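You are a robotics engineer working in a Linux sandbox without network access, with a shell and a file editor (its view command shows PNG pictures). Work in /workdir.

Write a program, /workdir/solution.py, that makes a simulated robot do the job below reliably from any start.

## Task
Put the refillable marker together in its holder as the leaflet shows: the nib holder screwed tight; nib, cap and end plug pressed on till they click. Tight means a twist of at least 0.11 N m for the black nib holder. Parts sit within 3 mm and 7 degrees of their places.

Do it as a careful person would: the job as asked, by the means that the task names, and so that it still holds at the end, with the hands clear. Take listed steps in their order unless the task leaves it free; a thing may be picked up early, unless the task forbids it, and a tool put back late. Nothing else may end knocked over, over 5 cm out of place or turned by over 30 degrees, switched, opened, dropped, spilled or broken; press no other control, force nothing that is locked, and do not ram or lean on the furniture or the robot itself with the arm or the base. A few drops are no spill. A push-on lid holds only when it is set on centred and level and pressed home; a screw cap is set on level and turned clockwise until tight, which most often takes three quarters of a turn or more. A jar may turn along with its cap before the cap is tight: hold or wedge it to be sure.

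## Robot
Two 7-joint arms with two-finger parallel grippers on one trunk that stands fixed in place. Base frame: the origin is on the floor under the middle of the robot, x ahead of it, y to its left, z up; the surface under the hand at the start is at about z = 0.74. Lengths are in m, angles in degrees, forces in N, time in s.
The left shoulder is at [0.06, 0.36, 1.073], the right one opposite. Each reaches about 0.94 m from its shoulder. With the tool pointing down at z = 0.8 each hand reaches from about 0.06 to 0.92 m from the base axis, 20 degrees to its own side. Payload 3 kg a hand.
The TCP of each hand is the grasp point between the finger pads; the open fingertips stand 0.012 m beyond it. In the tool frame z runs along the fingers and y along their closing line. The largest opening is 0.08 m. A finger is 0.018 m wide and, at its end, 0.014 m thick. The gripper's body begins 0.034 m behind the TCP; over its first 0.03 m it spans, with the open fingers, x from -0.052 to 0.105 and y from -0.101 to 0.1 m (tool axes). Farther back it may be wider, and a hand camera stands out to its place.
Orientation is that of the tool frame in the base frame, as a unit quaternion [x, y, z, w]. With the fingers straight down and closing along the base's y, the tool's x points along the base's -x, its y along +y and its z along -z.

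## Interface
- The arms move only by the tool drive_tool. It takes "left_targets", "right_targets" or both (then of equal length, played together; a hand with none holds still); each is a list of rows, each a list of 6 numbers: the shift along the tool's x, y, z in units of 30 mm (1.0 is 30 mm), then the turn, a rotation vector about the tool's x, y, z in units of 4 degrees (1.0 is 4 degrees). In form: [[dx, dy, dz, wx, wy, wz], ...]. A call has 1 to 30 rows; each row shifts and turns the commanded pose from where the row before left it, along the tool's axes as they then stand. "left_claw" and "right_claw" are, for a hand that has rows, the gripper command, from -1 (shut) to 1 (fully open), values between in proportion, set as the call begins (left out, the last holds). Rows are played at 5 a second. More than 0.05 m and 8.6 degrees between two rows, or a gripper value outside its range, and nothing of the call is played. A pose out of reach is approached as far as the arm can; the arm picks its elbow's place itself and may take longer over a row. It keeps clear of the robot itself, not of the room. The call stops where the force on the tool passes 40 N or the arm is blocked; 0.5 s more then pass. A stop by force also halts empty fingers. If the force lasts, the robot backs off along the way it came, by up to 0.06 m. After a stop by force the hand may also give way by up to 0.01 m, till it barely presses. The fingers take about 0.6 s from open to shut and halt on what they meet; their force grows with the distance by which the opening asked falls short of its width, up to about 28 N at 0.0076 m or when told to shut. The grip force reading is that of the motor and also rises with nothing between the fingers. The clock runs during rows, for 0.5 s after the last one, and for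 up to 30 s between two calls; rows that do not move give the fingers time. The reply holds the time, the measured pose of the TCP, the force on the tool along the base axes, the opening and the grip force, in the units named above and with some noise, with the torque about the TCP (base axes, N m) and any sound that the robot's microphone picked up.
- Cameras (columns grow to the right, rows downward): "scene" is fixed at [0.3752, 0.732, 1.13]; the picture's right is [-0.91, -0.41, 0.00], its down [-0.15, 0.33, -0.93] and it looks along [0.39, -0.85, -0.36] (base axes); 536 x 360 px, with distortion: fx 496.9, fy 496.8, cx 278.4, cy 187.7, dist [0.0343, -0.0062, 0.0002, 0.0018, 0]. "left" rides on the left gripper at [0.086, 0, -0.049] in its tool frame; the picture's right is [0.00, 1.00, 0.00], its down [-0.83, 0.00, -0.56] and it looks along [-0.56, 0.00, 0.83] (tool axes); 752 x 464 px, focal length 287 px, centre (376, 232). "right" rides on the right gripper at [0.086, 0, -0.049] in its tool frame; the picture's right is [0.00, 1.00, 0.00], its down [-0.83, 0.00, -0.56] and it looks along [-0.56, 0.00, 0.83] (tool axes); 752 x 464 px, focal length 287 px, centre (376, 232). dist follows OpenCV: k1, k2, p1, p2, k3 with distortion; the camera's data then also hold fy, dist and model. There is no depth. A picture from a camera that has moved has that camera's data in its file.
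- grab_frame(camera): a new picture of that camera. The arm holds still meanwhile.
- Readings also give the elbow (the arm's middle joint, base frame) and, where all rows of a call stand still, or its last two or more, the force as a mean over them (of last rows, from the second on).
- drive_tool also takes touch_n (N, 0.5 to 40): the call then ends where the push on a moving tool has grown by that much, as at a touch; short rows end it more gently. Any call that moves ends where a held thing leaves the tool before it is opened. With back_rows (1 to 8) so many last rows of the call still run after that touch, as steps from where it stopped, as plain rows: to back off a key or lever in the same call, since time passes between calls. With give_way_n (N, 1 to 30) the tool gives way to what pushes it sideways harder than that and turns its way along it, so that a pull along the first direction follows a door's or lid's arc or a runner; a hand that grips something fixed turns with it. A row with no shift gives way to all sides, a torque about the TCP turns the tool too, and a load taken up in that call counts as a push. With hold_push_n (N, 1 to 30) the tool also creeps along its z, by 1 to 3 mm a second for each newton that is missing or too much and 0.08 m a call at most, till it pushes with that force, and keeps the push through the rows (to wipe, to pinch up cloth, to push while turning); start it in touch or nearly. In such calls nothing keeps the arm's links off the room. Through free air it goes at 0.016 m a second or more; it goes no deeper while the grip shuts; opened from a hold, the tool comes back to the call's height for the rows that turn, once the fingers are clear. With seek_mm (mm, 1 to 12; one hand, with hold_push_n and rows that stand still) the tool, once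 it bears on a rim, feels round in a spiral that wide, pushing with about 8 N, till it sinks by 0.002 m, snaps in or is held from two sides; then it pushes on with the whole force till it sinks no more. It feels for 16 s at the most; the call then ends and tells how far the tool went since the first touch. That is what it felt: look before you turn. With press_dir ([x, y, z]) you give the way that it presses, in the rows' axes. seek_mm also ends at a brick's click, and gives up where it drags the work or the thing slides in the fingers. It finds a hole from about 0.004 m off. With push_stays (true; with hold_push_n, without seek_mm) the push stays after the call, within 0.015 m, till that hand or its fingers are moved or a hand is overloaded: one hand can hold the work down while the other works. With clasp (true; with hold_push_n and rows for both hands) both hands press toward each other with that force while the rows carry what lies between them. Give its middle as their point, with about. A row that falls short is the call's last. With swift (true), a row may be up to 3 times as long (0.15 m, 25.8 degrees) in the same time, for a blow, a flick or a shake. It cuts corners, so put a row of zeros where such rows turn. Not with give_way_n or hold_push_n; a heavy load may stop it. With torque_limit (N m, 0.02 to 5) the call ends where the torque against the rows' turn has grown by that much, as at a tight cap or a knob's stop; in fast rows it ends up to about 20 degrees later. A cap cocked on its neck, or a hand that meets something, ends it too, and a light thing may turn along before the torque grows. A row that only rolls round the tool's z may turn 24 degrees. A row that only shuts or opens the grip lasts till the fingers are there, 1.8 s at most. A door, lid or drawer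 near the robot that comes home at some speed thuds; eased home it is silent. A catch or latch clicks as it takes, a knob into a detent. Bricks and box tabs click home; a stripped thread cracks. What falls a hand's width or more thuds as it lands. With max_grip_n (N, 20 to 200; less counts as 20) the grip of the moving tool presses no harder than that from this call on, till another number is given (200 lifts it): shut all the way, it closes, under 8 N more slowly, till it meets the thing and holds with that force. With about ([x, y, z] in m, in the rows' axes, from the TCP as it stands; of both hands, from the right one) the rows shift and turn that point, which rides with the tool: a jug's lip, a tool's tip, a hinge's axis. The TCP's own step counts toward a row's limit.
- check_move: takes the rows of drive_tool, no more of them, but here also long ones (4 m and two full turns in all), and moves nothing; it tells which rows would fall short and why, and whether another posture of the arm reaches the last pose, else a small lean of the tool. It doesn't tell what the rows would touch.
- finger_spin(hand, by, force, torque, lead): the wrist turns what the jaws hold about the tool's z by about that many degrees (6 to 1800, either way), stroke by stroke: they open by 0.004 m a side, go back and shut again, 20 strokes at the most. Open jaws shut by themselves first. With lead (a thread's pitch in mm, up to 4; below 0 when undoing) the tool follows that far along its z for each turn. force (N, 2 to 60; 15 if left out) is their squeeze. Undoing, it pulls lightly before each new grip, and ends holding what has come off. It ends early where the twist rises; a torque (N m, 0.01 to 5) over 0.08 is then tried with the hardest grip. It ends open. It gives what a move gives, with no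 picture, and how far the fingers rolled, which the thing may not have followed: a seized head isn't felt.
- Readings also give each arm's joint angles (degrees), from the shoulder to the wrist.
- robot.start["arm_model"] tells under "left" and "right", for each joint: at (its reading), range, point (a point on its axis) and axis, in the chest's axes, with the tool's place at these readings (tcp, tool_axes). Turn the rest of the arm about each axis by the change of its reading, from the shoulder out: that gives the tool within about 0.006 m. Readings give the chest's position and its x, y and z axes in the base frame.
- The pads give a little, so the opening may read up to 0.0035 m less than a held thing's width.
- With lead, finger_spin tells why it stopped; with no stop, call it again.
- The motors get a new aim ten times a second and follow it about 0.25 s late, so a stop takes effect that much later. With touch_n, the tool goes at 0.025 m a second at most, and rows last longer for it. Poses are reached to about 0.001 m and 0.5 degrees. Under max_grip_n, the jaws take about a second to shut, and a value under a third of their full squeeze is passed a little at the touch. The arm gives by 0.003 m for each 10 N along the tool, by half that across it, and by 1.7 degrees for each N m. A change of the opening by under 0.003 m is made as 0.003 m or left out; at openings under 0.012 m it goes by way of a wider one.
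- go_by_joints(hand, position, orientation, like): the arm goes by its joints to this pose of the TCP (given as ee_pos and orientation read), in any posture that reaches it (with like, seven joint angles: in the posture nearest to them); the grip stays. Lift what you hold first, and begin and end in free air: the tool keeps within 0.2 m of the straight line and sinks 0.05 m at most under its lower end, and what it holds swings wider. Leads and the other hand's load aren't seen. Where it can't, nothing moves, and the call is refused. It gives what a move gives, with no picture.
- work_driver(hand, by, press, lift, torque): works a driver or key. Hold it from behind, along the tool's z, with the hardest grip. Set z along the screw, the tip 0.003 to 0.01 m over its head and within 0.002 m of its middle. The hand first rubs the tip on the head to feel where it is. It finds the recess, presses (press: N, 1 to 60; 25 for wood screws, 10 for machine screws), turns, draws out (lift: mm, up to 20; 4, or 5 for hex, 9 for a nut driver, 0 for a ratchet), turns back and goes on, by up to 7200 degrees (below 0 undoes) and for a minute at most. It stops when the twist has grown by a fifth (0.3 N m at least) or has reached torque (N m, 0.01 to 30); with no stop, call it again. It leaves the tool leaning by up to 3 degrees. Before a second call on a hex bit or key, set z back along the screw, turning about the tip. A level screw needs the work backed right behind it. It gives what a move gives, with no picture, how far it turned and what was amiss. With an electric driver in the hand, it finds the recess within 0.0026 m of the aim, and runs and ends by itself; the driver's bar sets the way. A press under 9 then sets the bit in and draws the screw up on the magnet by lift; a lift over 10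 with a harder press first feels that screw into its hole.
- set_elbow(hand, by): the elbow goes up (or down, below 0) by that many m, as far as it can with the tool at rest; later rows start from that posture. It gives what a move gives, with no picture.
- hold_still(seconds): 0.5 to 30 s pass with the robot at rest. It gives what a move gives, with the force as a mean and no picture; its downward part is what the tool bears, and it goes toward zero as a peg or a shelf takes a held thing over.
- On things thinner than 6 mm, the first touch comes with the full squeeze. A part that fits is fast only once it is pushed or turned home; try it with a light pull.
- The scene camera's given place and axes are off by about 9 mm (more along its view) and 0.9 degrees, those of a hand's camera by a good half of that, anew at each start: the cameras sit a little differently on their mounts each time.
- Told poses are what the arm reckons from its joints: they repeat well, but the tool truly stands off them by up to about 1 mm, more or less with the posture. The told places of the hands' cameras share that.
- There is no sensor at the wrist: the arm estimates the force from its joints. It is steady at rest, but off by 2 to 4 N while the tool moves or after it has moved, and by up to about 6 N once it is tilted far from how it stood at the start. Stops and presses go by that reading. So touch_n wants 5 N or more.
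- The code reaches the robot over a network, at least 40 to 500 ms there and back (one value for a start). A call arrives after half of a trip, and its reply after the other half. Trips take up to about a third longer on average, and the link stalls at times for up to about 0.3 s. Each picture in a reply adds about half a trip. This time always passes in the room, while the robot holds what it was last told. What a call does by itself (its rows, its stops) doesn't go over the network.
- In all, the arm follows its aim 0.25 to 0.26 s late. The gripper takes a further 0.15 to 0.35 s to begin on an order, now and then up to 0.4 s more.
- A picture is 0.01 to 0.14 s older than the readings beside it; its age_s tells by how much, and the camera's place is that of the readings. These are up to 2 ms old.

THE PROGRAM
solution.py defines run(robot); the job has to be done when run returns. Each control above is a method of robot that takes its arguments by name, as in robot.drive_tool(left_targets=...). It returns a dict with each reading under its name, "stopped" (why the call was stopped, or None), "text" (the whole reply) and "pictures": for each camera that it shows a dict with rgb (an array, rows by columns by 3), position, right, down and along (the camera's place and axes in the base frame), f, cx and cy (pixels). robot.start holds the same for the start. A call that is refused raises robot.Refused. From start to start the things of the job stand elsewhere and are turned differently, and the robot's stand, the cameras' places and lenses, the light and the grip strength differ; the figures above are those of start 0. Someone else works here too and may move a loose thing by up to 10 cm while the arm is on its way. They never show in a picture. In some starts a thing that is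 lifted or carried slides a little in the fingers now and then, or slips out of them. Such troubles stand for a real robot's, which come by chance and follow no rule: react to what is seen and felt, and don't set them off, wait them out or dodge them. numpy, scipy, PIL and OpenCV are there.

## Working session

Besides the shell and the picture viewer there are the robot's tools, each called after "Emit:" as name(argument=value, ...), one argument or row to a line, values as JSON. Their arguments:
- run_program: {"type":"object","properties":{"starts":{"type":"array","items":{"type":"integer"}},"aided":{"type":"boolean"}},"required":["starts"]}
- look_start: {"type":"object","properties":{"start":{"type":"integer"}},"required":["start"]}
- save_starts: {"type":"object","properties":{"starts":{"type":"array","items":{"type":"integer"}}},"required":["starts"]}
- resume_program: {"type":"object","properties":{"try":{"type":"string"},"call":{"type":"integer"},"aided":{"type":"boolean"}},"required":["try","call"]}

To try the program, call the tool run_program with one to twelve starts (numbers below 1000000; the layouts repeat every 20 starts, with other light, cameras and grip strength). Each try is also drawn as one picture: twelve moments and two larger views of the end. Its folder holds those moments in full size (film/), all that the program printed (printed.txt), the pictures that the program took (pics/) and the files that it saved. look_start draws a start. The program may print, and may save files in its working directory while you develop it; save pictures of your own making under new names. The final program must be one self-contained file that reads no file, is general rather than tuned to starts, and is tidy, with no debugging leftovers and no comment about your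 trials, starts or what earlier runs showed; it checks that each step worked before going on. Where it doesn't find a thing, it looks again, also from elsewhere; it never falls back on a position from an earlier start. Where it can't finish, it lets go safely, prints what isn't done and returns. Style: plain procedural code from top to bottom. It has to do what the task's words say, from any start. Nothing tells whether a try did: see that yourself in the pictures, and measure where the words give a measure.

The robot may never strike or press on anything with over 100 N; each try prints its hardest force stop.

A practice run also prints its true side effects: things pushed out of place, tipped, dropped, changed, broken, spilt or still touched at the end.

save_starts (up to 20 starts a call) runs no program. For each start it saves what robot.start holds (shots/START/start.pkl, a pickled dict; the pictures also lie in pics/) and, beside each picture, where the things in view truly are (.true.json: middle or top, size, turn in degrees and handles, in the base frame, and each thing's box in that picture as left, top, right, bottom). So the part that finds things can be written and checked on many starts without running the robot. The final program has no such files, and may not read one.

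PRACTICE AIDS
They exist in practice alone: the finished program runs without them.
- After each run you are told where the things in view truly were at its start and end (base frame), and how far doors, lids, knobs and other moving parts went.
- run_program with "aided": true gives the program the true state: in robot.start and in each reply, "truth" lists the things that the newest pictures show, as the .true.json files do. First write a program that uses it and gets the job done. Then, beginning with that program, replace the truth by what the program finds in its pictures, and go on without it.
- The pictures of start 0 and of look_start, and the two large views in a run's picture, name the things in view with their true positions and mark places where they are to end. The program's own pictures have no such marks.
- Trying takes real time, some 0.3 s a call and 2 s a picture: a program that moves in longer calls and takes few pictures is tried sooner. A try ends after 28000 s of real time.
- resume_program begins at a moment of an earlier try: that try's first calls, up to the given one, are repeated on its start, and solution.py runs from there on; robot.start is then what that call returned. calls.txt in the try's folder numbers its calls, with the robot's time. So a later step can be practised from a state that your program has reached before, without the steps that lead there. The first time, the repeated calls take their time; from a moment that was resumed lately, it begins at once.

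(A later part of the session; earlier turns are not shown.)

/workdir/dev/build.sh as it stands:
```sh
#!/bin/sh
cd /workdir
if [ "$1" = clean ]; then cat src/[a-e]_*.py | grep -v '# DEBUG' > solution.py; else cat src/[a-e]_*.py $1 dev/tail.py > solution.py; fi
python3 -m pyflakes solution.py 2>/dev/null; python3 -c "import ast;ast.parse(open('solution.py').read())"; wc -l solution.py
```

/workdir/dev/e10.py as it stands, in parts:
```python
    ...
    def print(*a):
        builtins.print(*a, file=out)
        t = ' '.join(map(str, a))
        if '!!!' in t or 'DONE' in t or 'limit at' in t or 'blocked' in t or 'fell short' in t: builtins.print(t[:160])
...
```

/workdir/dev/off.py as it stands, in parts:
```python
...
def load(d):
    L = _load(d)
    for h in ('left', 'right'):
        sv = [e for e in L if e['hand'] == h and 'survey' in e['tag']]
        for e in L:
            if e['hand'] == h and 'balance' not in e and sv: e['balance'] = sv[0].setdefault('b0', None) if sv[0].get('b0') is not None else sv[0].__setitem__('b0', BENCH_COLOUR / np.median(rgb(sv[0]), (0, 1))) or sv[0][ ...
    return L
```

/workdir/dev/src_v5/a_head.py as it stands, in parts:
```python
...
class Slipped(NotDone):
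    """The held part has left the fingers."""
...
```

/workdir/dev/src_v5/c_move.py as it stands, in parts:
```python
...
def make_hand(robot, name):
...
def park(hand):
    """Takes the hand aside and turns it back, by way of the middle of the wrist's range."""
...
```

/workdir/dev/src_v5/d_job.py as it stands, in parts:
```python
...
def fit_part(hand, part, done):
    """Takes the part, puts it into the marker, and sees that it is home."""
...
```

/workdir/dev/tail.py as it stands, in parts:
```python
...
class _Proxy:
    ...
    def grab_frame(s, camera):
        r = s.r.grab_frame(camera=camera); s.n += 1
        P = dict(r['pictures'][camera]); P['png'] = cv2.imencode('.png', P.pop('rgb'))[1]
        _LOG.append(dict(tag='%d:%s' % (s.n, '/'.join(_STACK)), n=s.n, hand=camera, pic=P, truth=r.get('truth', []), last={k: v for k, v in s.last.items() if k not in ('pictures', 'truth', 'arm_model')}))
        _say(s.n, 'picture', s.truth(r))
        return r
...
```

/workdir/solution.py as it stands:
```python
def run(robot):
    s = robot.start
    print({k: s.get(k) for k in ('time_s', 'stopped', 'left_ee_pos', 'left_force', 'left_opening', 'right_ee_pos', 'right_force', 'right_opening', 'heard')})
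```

Emit:
resume_program(
  try="048_start435",
  call=351,
  aided=true,
)

```text
start 435: the program ran to its end; ended at 460 s after 0 calls; force stops 1, the hardest at 40 N; side effects: pen plug is still touched; picture: runs/054_start435/film.png
truly, at the start (base frame, m): steel marker holder middle [0.699, 0.039, 0.764], turned -134.0 degrees; marker barrel middle [0.729, 0.248, 0.797], turned -90.0 degrees; teal ink cartridge middle [0.729, 0.172, 0.799], turned -90.0 degrees; teal collar middle [0.651, 0.21, 0.754], turned -90.0 degrees; black nib holder middle [0.729, -0.132, 0.766], turned -90.0 degrees; felt nib middle [0.649, -0.132, 0.764], turned -90.0 degrees; white marker cap middle [0.729, -0.208, 0.775], turned -90.0 degrees; teal end plug middle [0.649, -0.208, 0.754], turned -90.0 degrees; barrel tray middle [0.689, 0.21, 0.753], turned -90.0 degrees; nib tray middle [0.689, -0.17, 0.75], turned -90.0 degrees
truly, at the end (base frame, m): steel marker holder middle [0.7, 0.039, 0.764], turned -135.0 degrees; marker barrel middle [0.7, 0.039, 0.814], turned -75.0 degrees; teal collar middle [0.7, 0.04, 0.851], turned -108.0 degrees; black nib holder middle [0.701, 0.04, 0.876], turned -78.0 degrees; white marker cap middle [0.701, 0.04, 0.901], turned -68.0 degrees; teal end plug middle [0.701, 0.04, 0.933], turned -69.0 degrees; barrel tray middle [0.688, 0.209, 0.753], turned -90.0 degrees; nib tray middle [0.689, -0.17, 0.75], turned -90.0 degrees; marker leaflet middle [0.968, 0.11, 0.873], turned -94.0 degrees
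{'time_s': 459.6, 'stopped': None, 'left_ee_pos': [0.5003, 0.3599, 1.0199], 'left_force': [-1.0, -0.3, -1.0], 'left_opening': 0.0524, 'right_ee_pos': [0.7004, 0.0397, 0.9466], 'right_force': [-2.9, -1.0, 13.5], 'right_opening': 0.0208, 'heard': 'snap'}
```

Emit:
resume_program(
  try="048_start435",
  call=350,
  aided=true,
)

```text
start 435: the program ran to its end; ended at 459 s after 0 calls; force stops 1, the hardest at 40 N; side effects: pen plug is still touched; picture: runs/055_start435/film.png
truly, at the start (base frame, m): steel marker holder middle [0.699, 0.039, 0.764], turned -134.0 degrees; marker barrel middle [0.729, 0.248, 0.797], turned -90.0 degrees; teal ink cartridge middle [0.729, 0.172, 0.799], turned -90.0 degrees; teal collar middle [0.651, 0.21, 0.754], turned -90.0 degrees; black nib holder middle [0.729, -0.132, 0.766], turned -90.0 degrees; felt nib middle [0.649, -0.132, 0.764], turned -90.0 degrees; white marker cap middle [0.729, -0.208, 0.775], turned -90.0 degrees; teal end plug middle [0.649, -0.208, 0.754], turned -90.0 degrees; barrel tray middle [0.689, 0.21, 0.753], turned -90.0 degrees; nib tray middle [0.689, -0.17, 0.75], turned -90.0 degrees
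truly, at the end (base frame, m): steel marker holder middle [0.7, 0.039, 0.764], turned -135.0 degrees; marker barrel middle [0.7, 0.039, 0.814], turned -75.0 degrees; teal collar middle [0.7, 0.039, 0.851], turned -108.0 degrees; black nib holder middle [0.7, 0.039, 0.876], turned -78.0 degrees; white marker cap middle [0.701, 0.039, 0.901], turned -68.0 degrees; teal end plug middle [0.701, 0.039, 0.934], turned -69.0 degrees; barrel tray middle [0.688, 0.209, 0.753], turned -90.0 degrees; nib tray middle [0.689, -0.17, 0.75], turned -90.0 degrees; marker leaflet middle [0.968, 0.11, 0.873], turned -94.0 degrees
{'time_s': 458.9, 'stopped': None, 'left_ee_pos': [0.5004, 0.3598, 1.0199], 'left_force': [-1.1, -0.4, -1.0], 'left_opening': 0.0524, 'right_ee_pos': [0.7003, 0.0393, 0.9464], 'right_force': [-1.8, -1.2, 10.8], 'right_opening': 0.0208, 'heard': None}
```

Emit:
resume_program(
  try="048_start435",
  call=346,
  aided=true,
)

```text
start 435: the program ran to its end; ended at 456 s after 0 calls; force stops 1, the hardest at 40 N; side effects: pen plug is still touched; picture: runs/056_start435/film.png
truly, at the start (base frame, m): steel marker holder middle [0.699, 0.039, 0.764], turned -134.0 degrees; marker barrel middle [0.729, 0.248, 0.797], turned -90.0 degrees; teal ink cartridge middle [0.729, 0.172, 0.799], turned -90.0 degrees; teal collar middle [0.651, 0.21, 0.754], turned -90.0 degrees; black nib holder middle [0.729, -0.132, 0.766], turned -90.0 degrees; felt nib middle [0.649, -0.132, 0.764], turned -90.0 degrees; white marker cap middle [0.729, -0.208, 0.775], turned -90.0 degrees; teal end plug middle [0.649, -0.208, 0.754], turned -90.0 degrees; barrel tray middle [0.689, 0.21, 0.753], turned -90.0 degrees; nib tray middle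 [0.689, -0.17, 0.75], turned -90.0 degrees
truly, at the end (base frame, m): steel marker holder middle [0.7, 0.039, 0.764], turned -135.0 degrees; marker barrel middle [0.7, 0.039, 0.815], turned -75.0 degrees; teal collar middle [0.7, 0.039, 0.851], turned -108.0 degrees; black nib holder middle [0.7, 0.039, 0.876], turned -78.0 degrees; white marker cap middle [0.7, 0.039, 0.901], turned -68.0 degrees; teal end plug middle [0.7, 0.039, 0.934], turned -78.0 degrees; barrel tray middle [0.688, 0.209, 0.753], turned -90.0 degrees; nib tray middle [0.689, -0.17, 0.75], turned -90.0 degrees; marker leaflet middle [0.968, 0.11, 0.873], turned -94.0 degrees
{'time_s': 455.9, 'stopped': "stopped in row 2 (right hand): the force on the tool changed by as much as was asked; the commanded pose now lies on the row's line, as far along as the tool got", 'left_ee_pos': [0.5006, 0.3598, 1.0198], 'left_force': [-0.5, -0.8, -0.9], 'left_opening': 0.0524, 'right_ee_pos': [0.6999, 0.0379, 0.9537], 'right_force': [-1.6, -0.7, 1.1], 'right_opening': 0.0, 'heard': None}
```

Emit:
resume_program(
  try="048_start435",
  call=348,
  aided=true,
)

```text
start 435: the program ran to its end; ended at 458 s after 0 calls; force stops 0; side effects: pen plug is still touched; picture: runs/057_start435/film.png
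truly, at the start (base frame, m): steel marker holder middle [0.699, 0.039, 0.764], turned -134.0 degrees; marker barrel middle [0.729, 0.248, 0.797], turned -90.0 degrees; teal ink cartridge middle [0.729, 0.172, 0.799], turned -90.0 degrees; teal collar middle [0.651, 0.21, 0.754], turned -90.0 degrees; black nib holder middle [0.729, -0.132, 0.766], turned -90.0 degrees; felt nib middle [0.649, -0.132, 0.764], turned -90.0 degrees; white marker cap middle [0.729, -0.208, 0.775], turned -90.0 degrees; teal end plug middle [0.649, -0.208, 0.754], turned -90.0 degrees; barrel tray middle [0.689, 0.21, 0.753], turned -90.0 degrees; nib tray middle [0.689, -0.17, 0.75], turned -90.0 degrees
truly, at the end (base frame, m): steel marker holder middle [0.7, 0.039, 0.764], turned -135.0 degrees; marker barrel middle [0.7, 0.039, 0.814], turned -75.0 degrees; teal collar middle [0.7, 0.04, 0.851], turned -107.0 degrees; black nib holder middle [0.7, 0.04, 0.876], turned -78.0 degrees; white marker cap middle [0.7, 0.04, 0.901], turned -68.0 degrees; teal end plug middle [0.7, 0.041, 0.934], turned -78.0 degrees; barrel tray middle [0.688, 0.209, 0.753], turned -90.0 degrees; nib tray middle [0.689, -0.17, 0.75], turned -90.0 degrees; marker leaflet middle [0.968, 0.11, 0.873], turned -94.0 degrees
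{'time_s': 457.6, 'stopped': None, 'left_ee_pos': [0.5004, 0.3599, 1.0198], 'left_force': [-0.7, -0.7, -1.0], 'left_opening': 0.0524, 'right_ee_pos': [0.7002, 0.0392, 0.9535], 'right_force': [-2.1, -1.1, 7.1], 'right_opening': 0.0, 'heard': None}
```

Emit:
resume_program(
  try="048_start435",
  call=334,
  aided=true,
)

```text
start 435: the program ran to its end; ended at 444 s after 0 calls; force stops 1, the hardest at 40 N; side effects: pen plug is still touched; picture: runs/058_start435/film.png
truly, at the start (base frame, m): steel marker holder middle [0.699, 0.039, 0.764], turned -134.0 degrees; marker barrel middle [0.729, 0.248, 0.797], turned -90.0 degrees; teal ink cartridge middle [0.729, 0.172, 0.799], turned -90.0 degrees; teal collar middle [0.651, 0.21, 0.754], turned -90.0 degrees; black nib holder middle [0.729, -0.132, 0.766], turned -90.0 degrees; felt nib middle [0.649, -0.132, 0.764], turned -90.0 degrees; white marker cap middle [0.729, -0.208, 0.775], turned -90.0 degrees; teal end plug middle [0.649, -0.208, 0.754], turned -90.0 degrees; barrel tray middle [0.689, 0.21, 0.753], turned -90.0 degrees; nib tray middle [0.689, -0.17, 0.75], turned -90.0 degrees
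truly, at the end (base frame, m): steel marker holder middle [0.7, 0.039, 0.764], turned -135.0 degrees; marker barrel middle [0.7, 0.039, 0.814], turned -75.0 degrees; teal collar middle [0.7, 0.039, 0.851], turned -108.0 degrees; black nib holder middle [0.7, 0.039, 0.876], turned -78.0 degrees; white marker cap middle [0.7, 0.039, 0.901], turned -69.0 degrees; teal end plug middle [0.649, -0.208, 0.794], turned -90.0 degrees; nib tray middle [0.689, -0.17, 0.75], turned -90.0 degrees; barrel tray middle [0.688, 0.209, 0.753], turned -90.0 degrees; marker leaflet middle [0.968, 0.11, 0.873], turned -94.0 degrees
{'time_s': 443.7, 'stopped': None, 'left_ee_pos': [0.5006, 0.3601, 1.0197], 'left_force': [0.0, -2.1, -1.6], 'left_opening': 0.0524, 'right_ee_pos': [0.6492, -0.2077, 0.8057], 'right_force': [-3.0, -0.3, -0.6], 'right_opening': 0.0211, 'heard': None}
```

Emit:
resume_program(
  try="048_start435",
  call=341,
  aided=true,
)

```text
start 435: the program ran to its end; ended at 451 s after 0 calls; force stops 0; side effects: pen plug is still touched; picture: runs/059_start435/film.png
truly, at the start (base frame, m): steel marker holder middle [0.699, 0.039, 0.764], turned -134.0 degrees; marker barrel middle [0.729, 0.248, 0.797], turned -90.0 degrees; teal ink cartridge middle [0.729, 0.172, 0.799], turned -90.0 degrees; teal collar middle [0.651, 0.21, 0.754], turned -90.0 degrees; black nib holder middle [0.729, -0.132, 0.766], turned -90.0 degrees; felt nib middle [0.649, -0.132, 0.764], turned -90.0 degrees; white marker cap middle [0.729, -0.208, 0.775], turned -90.0 degrees; teal end plug middle [0.649, -0.208, 0.754], turned -90.0 degrees; barrel tray middle [0.689, 0.21, 0.753], turned -90.0 degrees; nib tray middle [0.689, -0.17, 0.75],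 turned -90.0 degrees
truly, at the end (base frame, m): steel marker holder middle [0.7, 0.039, 0.764], turned -135.0 degrees; marker barrel middle [0.7, 0.039, 0.814], turned -75.0 degrees; teal collar middle [0.7, 0.039, 0.851], turned -108.0 degrees; black nib holder middle [0.7, 0.039, 0.876], turned -78.0 degrees; white marker cap middle [0.7, 0.039, 0.901], turned -69.0 degrees; teal end plug middle [0.7, 0.038, 0.944], turned -69.0 degrees; barrel tray middle [0.688, 0.209, 0.753], turned -90.0 degrees; nib tray middle [0.689, -0.17, 0.75], turned -90.0 degrees; marker leaflet middle [0.968, 0.11, 0.873], turned -94.0 degrees
{'time_s': 450.5, 'stopped': None, 'left_ee_pos': [0.5005, 0.3599, 1.0199], 'left_force': [-0.7, -0.8, -1.0], 'left_opening': 0.0524, 'right_ee_pos': [0.6996, 0.0386, 0.9572], 'right_force': [-2.0, 0.8, 1.3], 'right_opening': 0.0208, 'heard': None}
```

Emit:
resume_program(
  try="048_start435",
  call=345,
  aided=true,
)

```text
start 435: the program ran to its end; ended at 454 s after 0 calls; force stops 0; side effects: pen plug is still touched; picture: runs/060_start435/film.png
truly, at the start (base frame, m): steel marker holder middle [0.699, 0.039, 0.764], turned -134.0 degrees; marker barrel middle [0.729, 0.248, 0.797], turned -90.0 degrees; teal ink cartridge middle [0.729, 0.172, 0.799], turned -90.0 degrees; teal collar middle [0.651, 0.21, 0.754], turned -90.0 degrees; black nib holder middle [0.729, -0.132, 0.766], turned -90.0 degrees; felt nib middle [0.649, -0.132, 0.764], turned -90.0 degrees; white marker cap middle [0.729, -0.208, 0.775], turned -90.0 degrees; teal end plug middle [0.649, -0.208, 0.754], turned -90.0 degrees; barrel tray middle [0.689, 0.21, 0.753], turned -90.0 degrees; nib tray middle [0.689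, -0.17, 0.75], turned -90.0 degrees
truly, at the end (base frame, m): steel marker holder middle [0.7, 0.039, 0.764], turned -135.0 degrees; marker barrel middle [0.7, 0.039, 0.814], turned -75.0 degrees; teal collar middle [0.7, 0.039, 0.851], turned -108.0 degrees; black nib holder middle [0.7, 0.039, 0.876], turned -78.0 degrees; white marker cap middle [0.7, 0.039, 0.901], turned -69.0 degrees; teal end plug middle [0.7, 0.039, 0.944], turned -69.0 degrees; barrel tray middle [0.688, 0.209, 0.753], turned -90.0 degrees; nib tray middle [0.689, -0.17, 0.75], turned -90.0 degrees; marker leaflet middle [0.968, 0.11, 0.873], turned -94.0 degrees
{'time_s': 454.5, 'stopped': None, 'left_ee_pos': [0.5005, 0.3598, 1.0198], 'left_force': [-1.0, -0.4, -0.9], 'left_opening': 0.0524, 'right_ee_pos': [0.6999, 0.0387, 0.9567], 'right_force': [-1.5, -0.8, 1.3], 'right_opening': 0.0208, 'heard': None}
```

```bash
cd /workdir && python3 - <<'E'
from PIL import Image
import glob
ims=[Image.open('runs/048_start435/pics/%d_right.png'%n).crop((226,150,526,464)).resize((450,471)) for n in (374,378,382,384,399,401)]
W=Image.new('RGB',(1350,942))
for i,m in enumerate(ims): W.paste(m,((i%3)*450,(i//3)*471))
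W.save('/tmp/plug435.png')
E
```

```text
(no output)
```

View /tmp/plug435.png

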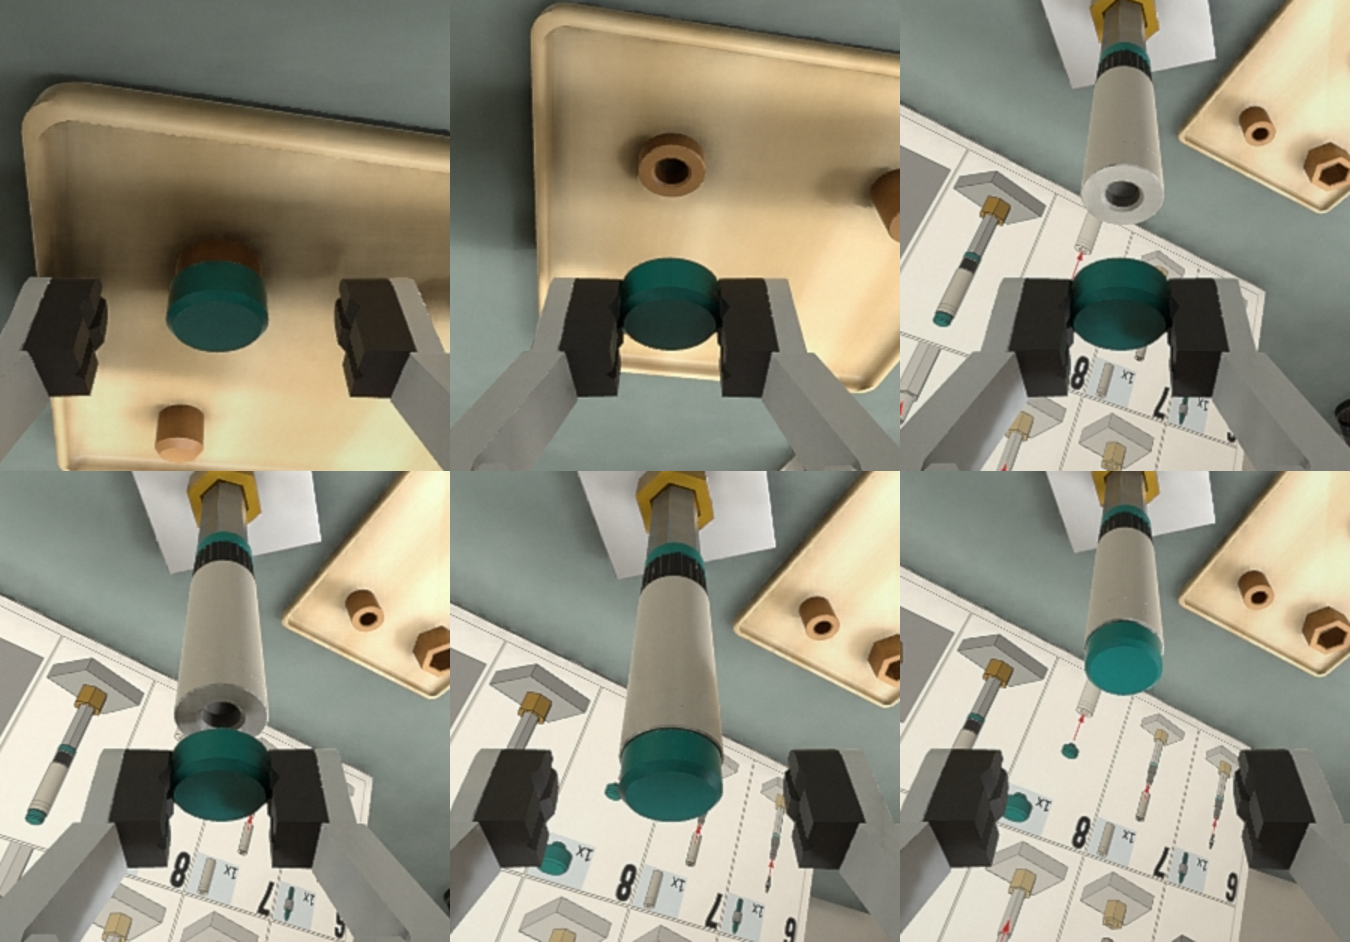

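Emit:
resume_program(
  try="048_start435",
  call=320,
  aided=true,
)

```text
start 435: the program ran to its end; ended at 426 s after 0 calls; force stops 0; side effects: pen cap is still touched; picture: runs/061_start435/film.png
truly, at the start (base frame, m): steel marker holder middle [0.699, 0.039, 0.764], turned -134.0 degrees; marker barrel middle [0.729, 0.248, 0.797], turned -90.0 degrees; teal ink cartridge middle [0.729, 0.172, 0.799], turned -90.0 degrees; teal collar middle [0.651, 0.21, 0.754], turned -90.0 degrees; black nib holder middle [0.729, -0.132, 0.766], turned -90.0 degrees; felt nib middle [0.649, -0.132, 0.764], turned -90.0 degrees; white marker cap middle [0.729, -0.208, 0.775], turned -90.0 degrees; teal end plug middle [0.649, -0.208, 0.754], turned -90.0 degrees; barrel tray middle [0.689, 0.21, 0.753], turned -90.0 degrees; nib tray middle [0.689, -0.17, 0.75], turned -90.0 degrees
truly, at the end (base frame, m): steel marker holder middle [0.699, 0.039, 0.764], turned -134.0 degrees; marker barrel middle [0.699, 0.039, 0.815], turned -75.0 degrees; teal collar middle [0.699, 0.038, 0.851], turned -108.0 degrees; black nib holder middle [0.699, 0.038, 0.876], turned -78.0 degrees; white marker cap middle [0.699, 0.038, 0.901], turned -68.0 degrees; barrel tray middle [0.688, 0.209, 0.753], turned -90.0 degrees; nib tray middle [0.69, -0.169, 0.75], turned -90.0 degrees; marker leaflet middle [0.968, 0.11, 0.873], turned -94.0 degrees
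{'time_s': 426.1, 'stopped': None, 'left_ee_pos': [0.5006, 0.3601, 1.0198], 'left_force': [1.0, -0.4, -0.3], 'left_opening': 0.0524, 'right_ee_pos': [0.6991, 0.0376, 0.9154], 'right_force': [-0.2, -1.7, 4.7], 'right_opening': 0.0232, 'heard': None}
```

Emit:
resume_program(
  try="048_start435",
  call=321,
  aided=true,
)

```text
start 435: the program ran to its end; ended at 428 s after 0 calls; force stops 1, the hardest at 40 N; side effects: none; picture: runs/062_start435/film.png
truly, at the start (base frame, m): steel marker holder middle [0.699, 0.039, 0.764], turned -134.0 degrees; marker barrel middle [0.729, 0.248, 0.797], turned -90.0 degrees; teal ink cartridge middle [0.729, 0.172, 0.799], turned -90.0 degrees; teal collar middle [0.651, 0.21, 0.754], turned -90.0 degrees; black nib holder middle [0.729, -0.132, 0.766], turned -90.0 degrees; felt nib middle [0.649, -0.132, 0.764], turned -90.0 degrees; white marker cap middle [0.729, -0.208, 0.775], turned -90.0 degrees; teal end plug middle [0.649, -0.208, 0.754], turned -90.0 degrees; barrel tray middle [0.689, 0.21, 0.753], turned -90.0 degrees; nib tray middle [0.689, -0.17, 0.75], turned -90.0 degrees
truly, at the end (base frame, m): steel marker holder middle [0.7, 0.039, 0.764], turned -135.0 degrees; marker barrel middle [0.7, 0.039, 0.814], turned -75.0 degrees; teal collar middle [0.7, 0.039, 0.851], turned -108.0 degrees; black nib holder middle [0.7, 0.039, 0.876], turned -78.0 degrees; white marker cap middle [0.7, 0.039, 0.901], turned -69.0 degrees; barrel tray middle [0.688, 0.209, 0.753], turned -90.0 degrees; nib tray middle [0.69, -0.169, 0.75], turned -90.0 degrees; marker leaflet middle [0.968, 0.11, 0.873], turned -94.0 degrees
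{'time_s': 427.6, 'stopped': 'stopped in row 1 (right hand): the force on the tool passed its limit at 40 N (the readings are from after the stop); the commanded pose is now the measured one', 'left_ee_pos': [0.5007, 0.36, 1.0198], 'left_force': [0.8, -1.0, 0.1], 'left_opening': 0.0524, 'right_ee_pos': [0.6977, 0.0404, 0.9165], 'right_force': [-0.8, 0.3, 0.1], 'right_opening': 0.0524, 'heard': None}
```

Emit:
resume_program(
  try="048_start435",
  call=323,
  aided=true,
)

```text
start 435: the program ran to its end; ended at 430 s after 0 calls; force stops 1, the hardest at 40 N; side effects: none; picture: runs/063_start435/film.png
truly, at the start (base frame, m): steel marker holder middle [0.699, 0.039, 0.764], turned -134.0 degrees; marker barrel middle [0.729, 0.248, 0.797], turned -90.0 degrees; teal ink cartridge middle [0.729, 0.172, 0.799], turned -90.0 degrees; teal collar middle [0.651, 0.21, 0.754], turned -90.0 degrees; black nib holder middle [0.729, -0.132, 0.766], turned -90.0 degrees; felt nib middle [0.649, -0.132, 0.764], turned -90.0 degrees; white marker cap middle [0.729, -0.208, 0.775], turned -90.0 degrees; teal end plug middle [0.649, -0.208, 0.754], turned -90.0 degrees; barrel tray middle [0.689, 0.21, 0.753], turned -90.0 degrees; nib tray middle [0.689, -0.17, 0.75], turned -90.0 degrees
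truly, at the end (base frame, m): steel marker holder middle [0.7, 0.039, 0.764], turned -135.0 degrees; marker barrel middle [0.7, 0.039, 0.814], turned -75.0 degrees; teal collar middle [0.7, 0.039, 0.851], turned -108.0 degrees; black nib holder middle [0.7, 0.039, 0.876], turned -78.0 degrees; white marker cap middle [0.7, 0.039, 0.901], turned -69.0 degrees; barrel tray middle [0.688, 0.209, 0.753], turned -90.0 degrees; nib tray middle [0.69, -0.169, 0.75], turned -90.0 degrees; marker leaflet middle [0.968, 0.11, 0.873], turned -94.0 degrees
{'time_s': 430.2, 'stopped': None, 'left_ee_pos': [0.5007, 0.3601, 1.0197], 'left_force': [0.9, -1.1, -0.1], 'left_opening': 0.0524, 'right_ee_pos': [0.6974, 0.04, 0.9563], 'right_force': [-1.9, 0.5, 0.3], 'right_opening': 0.0524, 'heard': None}
```

```bash
cd /workdir && python3 - <<'E'
from PIL import Image
import glob
ims=[Image.open('runs/048_start435/pics/%d_right.png'%n).crop((226,150,526,464)).resize((450,471)) for n in (351,364,366)]
W=Image.new('RGB',(1350,471))
for i,m in enumerate(ims): W.paste(m,((i%3)*450,(i//3)*471))
W.save('/tmp/cap435.png')
E
```

```text
(no output)
```

View /tmp/cap435.png

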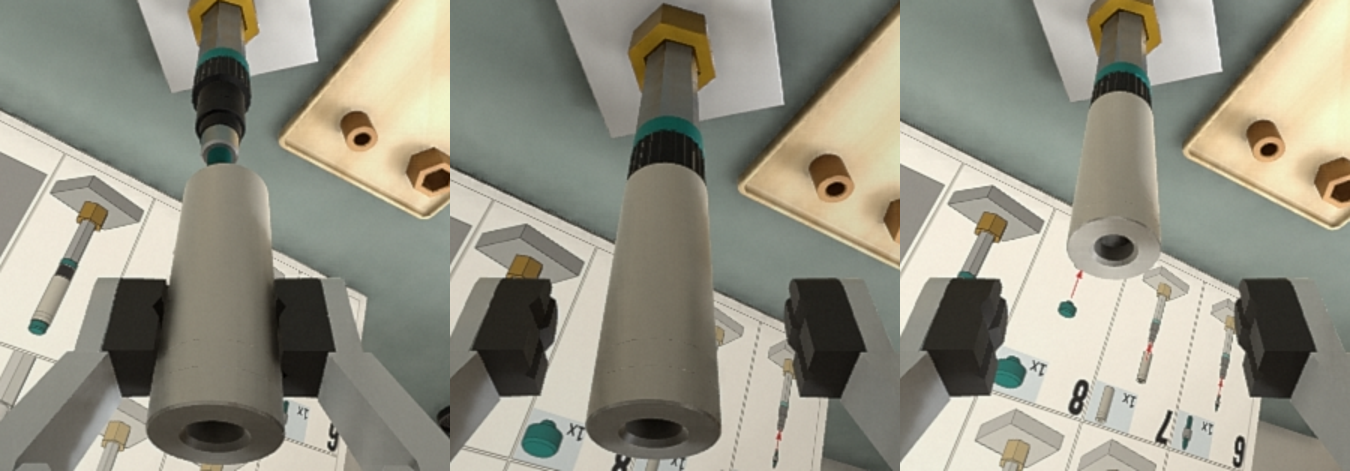

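```bash
cd /workdir && python3 - <<'E'
import pickle,numpy as np
L=pickle.load(open('runs/049_start435/log.pkl','rb'))
e=[e for e in L if e['hand']=='right'][-4]
print(e['tag'])
open('dev/x27.py','w').write('''

def run(robot):
    robot.start['pictures'] = robot.grab_frame(camera='right')['pictures']
    hand = make_hand(robot, 'right')
    hand.mount, hand.level, hand.balance = np.array(%r), %r, np.array(%r)
    hand.seen['holder'] = np.array(%r)
    print('opening at the start', hand.opening, hand.place)
    hand.part = PLUG
    hand.held = (np.eye(3), np.zeros(3))
    real = line_up
    def once(hand, *a):
        globals()['line_up'] = real
        hand.held = None
        raise Slipped('the end plug slipped out of the fingers')
    globals()['line_up'] = once
    fit_part(hand, PLUG, PARTS[:-1])
    park(hand)
    print('done', hand.locked)
''' % (e['mount'].tolist(), float(e['level']), e['balance'].tolist(), e['seen']['holder'].tolist()))
E
dev/build.sh dev/x27.py
```

```text
333:fit_part/line_up/check_grip
1253 solution.py
```

Emit:
resume_program(
  try="048_start435",
  call=346,
  aided=true,
)

```text
start 435: the program ran to its end; ended at 484 s after 26 calls; force stops 0; side effects: none; picture: runs/064_start435/film.png
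truly, at the start (base frame, m): steel marker holder middle [0.699, 0.039, 0.764], turned -134.0 degrees; marker barrel middle [0.729, 0.248, 0.797], turned -90.0 degrees; teal ink cartridge middle [0.729, 0.172, 0.799], turned -90.0 degrees; teal collar middle [0.651, 0.21, 0.754], turned -90.0 degrees; black nib holder middle [0.729, -0.132, 0.766], turned -90.0 degrees; felt nib middle [0.649, -0.132, 0.764], turned -90.0 degrees; white marker cap middle [0.729, -0.208, 0.775], turned -90.0 degrees; teal end plug middle [0.649, -0.208, 0.754], turned -90.0 degrees; barrel tray middle [0.689, 0.21, 0.753], turned -90.0 degrees; nib tray middle [0.689, -0.17, 0.75], turned -90.0 degrees
truly, at the end (base frame, m): steel marker holder middle [0.7, 0.039, 0.764], turned -135.0 degrees; marker barrel middle [0.7, 0.039, 0.814], turned -75.0 degrees; teal collar middle [0.7, 0.039, 0.851], turned -108.0 degrees; black nib holder middle [0.7, 0.039, 0.876], turned -78.0 degrees; white marker cap middle [0.7, 0.039, 0.901], turned -68.0 degrees; teal end plug middle [0.7, 0.039, 0.933], turned -80.0 degrees; barrel tray middle [0.688, 0.209, 0.753], turned -90.0 degrees; nib tray middle [0.689, -0.17, 0.75], turned -90.0 degrees
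opening at the start 0.0 [0.6999 0.0379 0.9537]
Trying again: the end plug slipped out of the fingers.
done True
{'elbow': 0.36, 'standing_proud': 4, 'press_with_fingertips': 1}
```

```bash
cd /workdir && cp dev/clean_v5.py solution.py && md5sum solution.py && ls runs | grep -E "start4[45][0-9]$"
```

```text
40aa357255e9e11139863a6cd00db6ae  solution.py
```

Emit:
run_program(
  starts=[441,443,445,447,449,450,452,454,455,458],
)

```text
start 441: the program ran to its end; ended at 499 s after 360 calls; force stops 0; side effects: none; picture: runs/065_start441/film.png
truly, at the start (base frame, m): steel marker holder middle [0.585, 0.016, 0.764], turned -17.0 degrees; marker barrel middle [0.67, 0.244, 0.797], turned -88.0 degrees; teal ink cartridge middle [0.673, 0.168, 0.799], turned -88.0 degrees; teal collar middle [0.594, 0.203, 0.754], turned -88.0 degrees; black nib holder middle [0.679, -0.132, 0.766], turned -90.0 degrees; felt nib middle [0.599, -0.132, 0.764], turned -90.0 degrees; white marker cap middle [0.679, -0.208, 0.775], turned -90.0 degrees; teal end plug middle [0.599, -0.208, 0.754], turned -90.0 degrees; barrel tray middle [0.632, 0.205, 0.753], turned -88.0 degrees; nib tray middle [0.639, -0.17, 0.75], turned -90.0 degrees
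truly, at the end (base frame, m): steel marker holder middle [0.585, 0.016, 0.764], turned -17.0 degrees; marker barrel middle [0.585, 0.016, 0.814], turned -77.0 degrees; teal ink cartridge middle [0.585, 0.016, 0.828], turned -112.0 degrees; teal collar middle [0.584, 0.016, 0.851], turned -111.0 degrees; black nib holder middle [0.585, 0.016, 0.876], turned -67.0 degrees; felt nib middle [0.585, 0.016, 0.9], turned -53.0 degrees; white marker cap middle [0.585, 0.016, 0.901], turned -65.0 degrees; teal end plug middle [0.585, 0.016, 0.933], turned -64.0 degrees; barrel tray middle [0.632, 0.204, 0.753], turned -88.0 degrees; nib tray middle [0.639, -0.169, 0.75], turned -90.0 degrees
The marker is put together.

start 443: the program ran to its end; ended at 505 s after 328 calls; force stops 0; side effects: none; picture: runs/065_start443/film.png
truly, at the start (base frame, m): steel marker holder middle [0.649, 0.019, 0.764], turned 88.0 degrees; marker barrel middle [0.686, 0.261, 0.797], turned -104.0 degrees; teal ink cartridge middle [0.667, 0.188, 0.799], turned -104.0 degrees; teal collar middle [0.601, 0.244, 0.754], turned -104.0 degrees; black nib holder middle [0.687, -0.164, 0.766], turned -95.0 degrees; felt nib middle [0.607, -0.157, 0.764], turned -95.0 degrees; white marker cap middle [0.68, -0.24, 0.775], turned -95.0 degrees; teal end plug middle [0.6, -0.232, 0.754], turned -95.0 degrees; barrel tray middle [0.638, 0.234, 0.753], turned -104.0 degrees; nib tray middle [0.643, -0.198, 0.75], turned -95.0 degrees; marker leaflet middle [0.868, 0.138, 0.873], turned -88.0 degrees
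truly, at the end (base frame, m): steel marker holder middle [0.649, 0.019, 0.764], turned 88.0 degrees; marker barrel middle [0.649, 0.019, 0.814], turned -153.0 degrees; teal ink cartridge middle [0.649, 0.019, 0.828], turned -127.0 degrees; teal collar middle [0.649, 0.019, 0.851], turned -126.0 degrees; black nib holder middle [0.649, 0.019, 0.876], turned -76.0 degrees; felt nib middle [0.649, 0.019, 0.9], turned -63.0 degrees; white marker cap middle [0.649, 0.019, 0.901], turned -71.0 degrees; teal end plug middle [0.649, 0.019, 0.933], turned -72.0 degrees; barrel tray middle [0.638, 0.234, 0.753], turned -104.0 degrees; nib tray middle [0.643, -0.198, 0.75], turned -95.0 degrees
The marker is put together.

start 445: the program ran to its end; ended at 469 s after 355 calls; force stops 0; side effects: none; picture: runs/065_start445/film.png
truly, at the start (base frame, m): steel marker holder middle [0.782, -0.037, 0.764], turned -101.0 degrees; marker barrel middle [0.763, 0.224, 0.797], turned -69.0 degrees; teal ink cartridge middle [0.79, 0.153, 0.799], turned -69.0 degrees; teal collar middle [0.704, 0.161, 0.754], turned -69.0 degrees; black nib holder middle [0.779, -0.182, 0.766], turned -90.0 degrees; felt nib middle [0.699, -0.182, 0.764], turned -90.0 degrees; white marker cap middle [0.779, -0.258, 0.775], turned -90.0 degrees; teal end plug middle [0.699, -0.258, 0.754], turned -90.0 degrees; barrel tray middle [0.739, 0.174, 0.753], turned -69.0 degrees; nib tray middle [0.739, -0.22, 0.75], turned -90.0 degrees
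truly, at the end (base frame, m): steel marker holder middle [0.782, -0.037, 0.764], turned -101.0 degrees; marker barrel middle [0.782, -0.037, 0.814], turned -102.0 degrees; teal ink cartridge middle [0.782, -0.037, 0.828], turned -88.0 degrees; teal collar middle [0.782, -0.037, 0.851], turned -96.0 degrees; black nib holder middle [0.782, -0.037, 0.876], turned -80.0 degrees; felt nib middle [0.782, -0.037, 0.9], turned -66.0 degrees; white marker cap middle [0.782, -0.037, 0.901], turned -66.0 degrees; teal end plug middle [0.782, -0.037, 0.933], turned -66.0 degrees; nib tray middle [0.739, -0.22, 0.75], turned -90.0 degrees; barrel tray middle [0.739, 0.175, 0.753], turned -69.0 degrees
The marker is put together.

start 447: the program ran to its end; ended at 451 s after 334 calls; force stops 0; side effects: none; picture: runs/065_start447/film.png
truly, at the start (base frame, m): steel marker holder middle [0.694, -0.003, 0.764], turned -67.0 degrees; marker barrel middle [0.679, 0.248, 0.797], turned -90.0 degrees; teal ink cartridge middle [0.679, 0.172, 0.799], turned -90.0 degrees; teal collar middle [0.601, 0.21, 0.754], turned -90.0 degrees; black nib holder middle [0.679, -0.132, 0.766], turned -90.0 degrees; felt nib middle [0.599, -0.132, 0.764], turned -90.0 degrees; white marker cap middle [0.679, -0.208, 0.775], turned -90.0 degrees; teal end plug middle [0.599, -0.208, 0.754], turned -90.0 degrees; barrel tray middle [0.639, 0.21, 0.753], turned -90.0 degrees; nib tray middle [0.639, -0.17, 0.75], turned -90.0 degrees
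truly, at the end (base frame, m): steel marker holder middle [0.694, -0.003, 0.764], turned -67.0 degrees; marker barrel middle [0.694, -0.003, 0.814], turned -68.0 degrees; teal ink cartridge middle [0.693, -0.003, 0.828], turned -111.0 degrees; teal collar middle [0.693, -0.003, 0.851], turned -115.0 degrees; black nib holder middle [0.694, -0.003, 0.876], turned -76.0 degrees; felt nib middle [0.694, -0.003, 0.9], turned -60.0 degrees; white marker cap middle [0.694, -0.003, 0.901], turned -71.0 degrees; teal end plug middle [0.694, -0.003, 0.933], turned -72.0 degrees; barrel tray middle [0.639, 0.211, 0.753], turned -90.0 degrees; nib tray middle [0.639, -0.17, 0.75], turned -90.0 degrees
The marker is put together.

start 449: the program ran to its end; ended at 463 s after 340 calls; force stops 0; side effects: none; picture: runs/065_start449/film.png
truly, at the start (base frame, m): steel marker holder middle [0.603, -0.026, 0.764], turned -26.0 degrees; marker barrel middle [0.671, 0.194, 0.797], turned -81.0 degrees; teal ink cartridge middle [0.683, 0.119, 0.799], turned -81.0 degrees; teal collar middle [0.6, 0.144, 0.754], turned -81.0 degrees; black nib holder middle [0.679, -0.182, 0.766], turned -90.0 degrees; felt nib middle [0.599, -0.182, 0.764], turned -90.0 degrees; white marker cap middle [0.679, -0.258, 0.775], turned -90.0 degrees; teal end plug middle [0.599, -0.258, 0.754], turned -90.0 degrees; barrel tray middle [0.638, 0.15, 0.753], turned -81.0 degrees; nib tray middle [0.639, -0.22, 0.75], turned -90.0 degrees; marker leaflet middle [0.876, -0.019, 0.873], turned -97.0 degrees
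truly, at the end (base frame, m): steel marker holder middle [0.603, -0.026, 0.764], turned -26.0 degrees; marker barrel middle [0.603, -0.026, 0.814], turned -88.0 degrees; teal ink cartridge middle [0.603, -0.026, 0.828], turned -111.0 degrees; teal collar middle [0.603, -0.026, 0.851], turned -109.0 degrees; black nib holder middle [0.603, -0.026, 0.876], turned -79.0 degrees; felt nib middle [0.603, -0.026, 0.9], turned -58.0 degrees; white marker cap middle [0.603, -0.026, 0.901], turned -58.0 degrees; teal end plug middle [0.603, -0.026, 0.933], turned -68.0 degrees; nib tray middle [0.639, -0.22, 0.75], turned -90.0 degrees; barrel tray middle [0.638, 0.151, 0.753], turned -81.0 degrees
The marker is put together.

start 450: the program ran to its end; ended at 463 s after 359 calls; force stops 0; side effects: none; picture: runs/065_start450/film.png
truly, at the start (base frame, m): steel marker holder middle [0.697, 0.062, 0.764], turned 14.0 degrees; marker barrel middle [0.675, 0.323, 0.797], turned -95.0 degrees; teal ink cartridge middle [0.667, 0.248, 0.799], turned -95.0 degrees; teal collar middle [0.593, 0.293, 0.754], turned -95.0 degrees; black nib holder middle [0.678, -0.084, 0.766], turned -94.0 degrees; felt nib middle [0.598, -0.078, 0.764], turned -94.0 degrees; white marker cap middle [0.673, -0.159, 0.775], turned -94.0 degrees; teal end plug middle [0.593, -0.154, 0.754], turned -94.0 degrees; nib tray middle [0.635, -0.119, 0.75], turned -94.0 degrees; barrel tray middle [0.631, 0.289, 0.753], turned -95.0 degrees; marker leaflet middle [0.885, 0.113, 0.873], turned -86.0 degrees
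truly, at the end (base frame, m): steel marker holder middle [0.697, 0.062, 0.764], turned 14.0 degrees; marker barrel middle [0.697, 0.062, 0.814], turned -167.0 degrees; teal ink cartridge middle [0.697, 0.062, 0.828], turned -110.0 degrees; teal collar middle [0.697, 0.062, 0.851], turned -126.0 degrees; black nib holder middle [0.697, 0.062, 0.876], turned -76.0 degrees; felt nib middle [0.697, 0.062, 0.9], turned -61.0 degrees; white marker cap middle [0.697, 0.062, 0.901], turned -70.0 degrees; teal end plug middle [0.697, 0.062, 0.933], turned -70.0 degrees; barrel tray middle [0.631, 0.289, 0.753], turned -95.0 degrees; nib tray middle [0.635, -0.12, 0.75], turned -94.0 degrees
The marker is put together.

start 452: the program ran to its end; ended at 469 s after 357 calls; force stops 0; side effects: none; picture: runs/065_start452/film.png
truly, at the start (base frame, m): steel marker holder middle [0.665, -0.101, 0.764], turned 171.0 degrees; marker barrel middle [0.731, 0.166, 0.797], turned -92.0 degrees; teal ink cartridge middle [0.728, 0.09, 0.799], turned -92.0 degrees; teal collar middle [0.651, 0.131, 0.754], turned -92.0 degrees; black nib holder middle [0.73, -0.232, 0.766], turned -95.0 degrees; felt nib middle [0.651, -0.225, 0.764], turned -95.0 degrees; white marker cap middle [0.723, -0.308, 0.775], turned -95.0 degrees; teal end plug middle [0.644, -0.301, 0.754], turned -95.0 degrees; nib tray middle [0.687, -0.267, 0.75], turned -95.0 degrees; barrel tray middle [0.689, 0.129, 0.753], turned -92.0 degrees
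truly, at the end (base frame, m): steel marker holder middle [0.665, -0.101, 0.764], turned 171.0 degrees; marker barrel middle [0.665, -0.101, 0.814], turned -70.0 degrees; teal ink cartridge middle [0.665, -0.101, 0.828], turned -120.0 degrees; teal collar middle [0.665, -0.101, 0.851], turned -116.0 degrees; black nib holder middle [0.665, -0.101, 0.876], turned -89.0 degrees; felt nib middle [0.665, -0.101, 0.9], turned -61.0 degrees; white marker cap middle [0.665, -0.101, 0.901], turned -73.0 degrees; teal end plug middle [0.665, -0.101, 0.933], turned -72.0 degrees; nib tray middle [0.687, -0.267, 0.75], turned -95.0 degrees; barrel tray middle [0.689, 0.129, 0.753], turned -92.0 degrees
The marker is put together.

start 454: the program ran to its end; ended at 455 s after 346 calls; force stops 0; side effects: none; picture: runs/065_start454/film.png
truly, at the start (base frame, m): steel marker holder middle [0.696, -0.025, 0.764], turned -167.0 degrees; marker barrel middle [0.673, 0.22, 0.797], turned -83.0 degrees; teal ink cartridge middle [0.682, 0.145, 0.799], turned -83.0 degrees; teal collar middle [0.6, 0.173, 0.754], turned -83.0 degrees; black nib holder middle [0.679, -0.182, 0.766], turned -90.0 degrees; felt nib middle [0.599, -0.182, 0.764], turned -90.0 degrees; white marker cap middle [0.679, -0.258, 0.775], turned -90.0 degrees; teal end plug middle [0.599, -0.258, 0.754], turned -90.0 degrees; nib tray middle [0.639, -0.22, 0.75], turned -90.0 degrees; barrel tray middle [0.638, 0.178, 0.753], turned -83.0 degrees
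truly, at the end (base frame, m): steel marker holder middle [0.696, -0.025, 0.764], turned -167.0 degrees; marker barrel middle [0.696, -0.025, 0.814], turned -108.0 degrees; teal ink cartridge middle [0.695, -0.024, 0.828], turned -105.0 degrees; teal collar middle [0.696, -0.025, 0.851], turned -107.0 degrees; black nib holder middle [0.696, -0.025, 0.876], turned -77.0 degrees; felt nib middle [0.696, -0.025, 0.9], turned -62.0 degrees; white marker cap middle [0.696, -0.025, 0.901], turned -62.0 degrees; teal end plug middle [0.696, -0.025, 0.933], turned -73.0 degrees; nib tray middle [0.639, -0.22, 0.75], turned -90.0 degrees; barrel tray middle [0.638, 0.178, 0.753], turned -83.0 degrees
The marker is put together.

start 455: the program ran to its end; ended at 497 s after 394 calls; force stops 0; side effects: none; picture: runs/065_start455/film.png
truly, at the start (base frame, m): steel marker holder middle [0.699, 0.039, 0.764], turned -134.0 degrees; marker barrel middle [0.729, 0.248, 0.797], turned -90.0 degrees; teal ink cartridge middle [0.729, 0.172, 0.799], turned -90.0 degrees; teal collar middle [0.651, 0.21, 0.754], turned -90.0 degrees; black nib holder middle [0.729, -0.132, 0.766], turned -90.0 degrees; felt nib middle [0.649, -0.132, 0.764], turned -90.0 degrees; white marker cap middle [0.729, -0.208, 0.775], turned -90.0 degrees; teal end plug middle [0.649, -0.208, 0.754], turned -90.0 degrees; nib tray middle [0.689, -0.17, 0.75], turned -90.0 degrees; barrel tray middle [0.689, 0.21, 0.753], turned -90.0 degrees
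truly, at the end (base frame, m): steel marker holder middle [0.699, 0.039, 0.764], turned -134.0 degrees; marker barrel middle [0.699, 0.039, 0.814], turned -75.0 degrees; teal ink cartridge middle [0.699, 0.038, 0.828], turned -108.0 degrees; teal collar middle [0.7, 0.039, 0.851], turned -110.0 degrees; black nib holder middle [0.699, 0.039, 0.876], turned -75.0 degrees; felt nib middle [0.699, 0.039, 0.9], turned -58.0 degrees; white marker cap middle [0.699, 0.039, 0.901], turned -69.0 degrees; teal end plug middle [0.699, 0.039, 0.933], turned -67.0 degrees; barrel tray middle [0.689, 0.21, 0.753], turned -90.0 degrees; nib tray middle [0.689, -0.17, 0.75], turned -90.0 degrees
The marker is put together.

start 458: the program ran to its end; ended at 512 s after 359 calls; force stops 0; side effects: none; picture: runs/065_start458/film.png
truly, at the start (base frame, m): steel marker holder middle [0.716, 0.023, 0.764], turned -3.0 degrees; marker barrel middle [0.729, 0.248, 0.797], turned -90.0 degrees; teal ink cartridge middle [0.729, 0.172, 0.799], turned -90.0 degrees; teal collar middle [0.651, 0.21, 0.754], turned -90.0 degrees; black nib holder middle [0.733, -0.127, 0.766], turned -97.0 degrees; felt nib middle [0.653, -0.117, 0.764], turned -97.0 degrees; white marker cap middle [0.723, -0.202, 0.775], turned -97.0 degrees; teal end plug middle [0.644, -0.192, 0.754], turned -97.0 degrees; nib tray middle [0.688, -0.16, 0.75], turned -97.0 degrees; barrel tray middle [0.689, 0.21, 0.753], turned -90.0 degrees; marker leaflet middle [0.928, -0.004, 0.873], turned -92.0 degrees
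truly, at the end (base frame, m): steel marker holder middle [0.716, 0.023, 0.764], turned -3.0 degrees; marker barrel middle [0.716, 0.023, 0.814], turned -64.0 degrees; teal ink cartridge middle [0.715, 0.022, 0.828], turned -108.0 degrees; teal collar middle [0.715, 0.022, 0.851], turned -114.0 degrees; black nib holder middle [0.716, 0.023, 0.876], turned -84.0 degrees; felt nib middle [0.716, 0.023, 0.9], turned -56.0 degrees; white marker cap middle [0.716, 0.023, 0.901], turned -76.0 degrees; teal end plug middle [0.716, 0.023, 0.933], turned -77.0 degrees; barrel tray middle [0.689, 0.211, 0.753], turned -90.0 degrees; nib tray middle [0.688, -0.159, 0.75], turned -98.0 degrees
The marker is put together.
```

```bash
cd /workdir && md5sum solution.py dev/clean_v5.py runs/065_start458/solution.py && cat runs/047_*/printed.txt runs/048_*/printed.txt runs/065_*/printed.txt | sort | uniq -c
```

```text
40aa357255e9e11139863a6cd00db6ae  solution.py
40aa357255e9e11139863a6cd00db6ae  dev/clean_v5.py
40aa357255e9e11139863a6cd00db6ae  runs/065_start458/solution.py
     30 The marker is put together.
```

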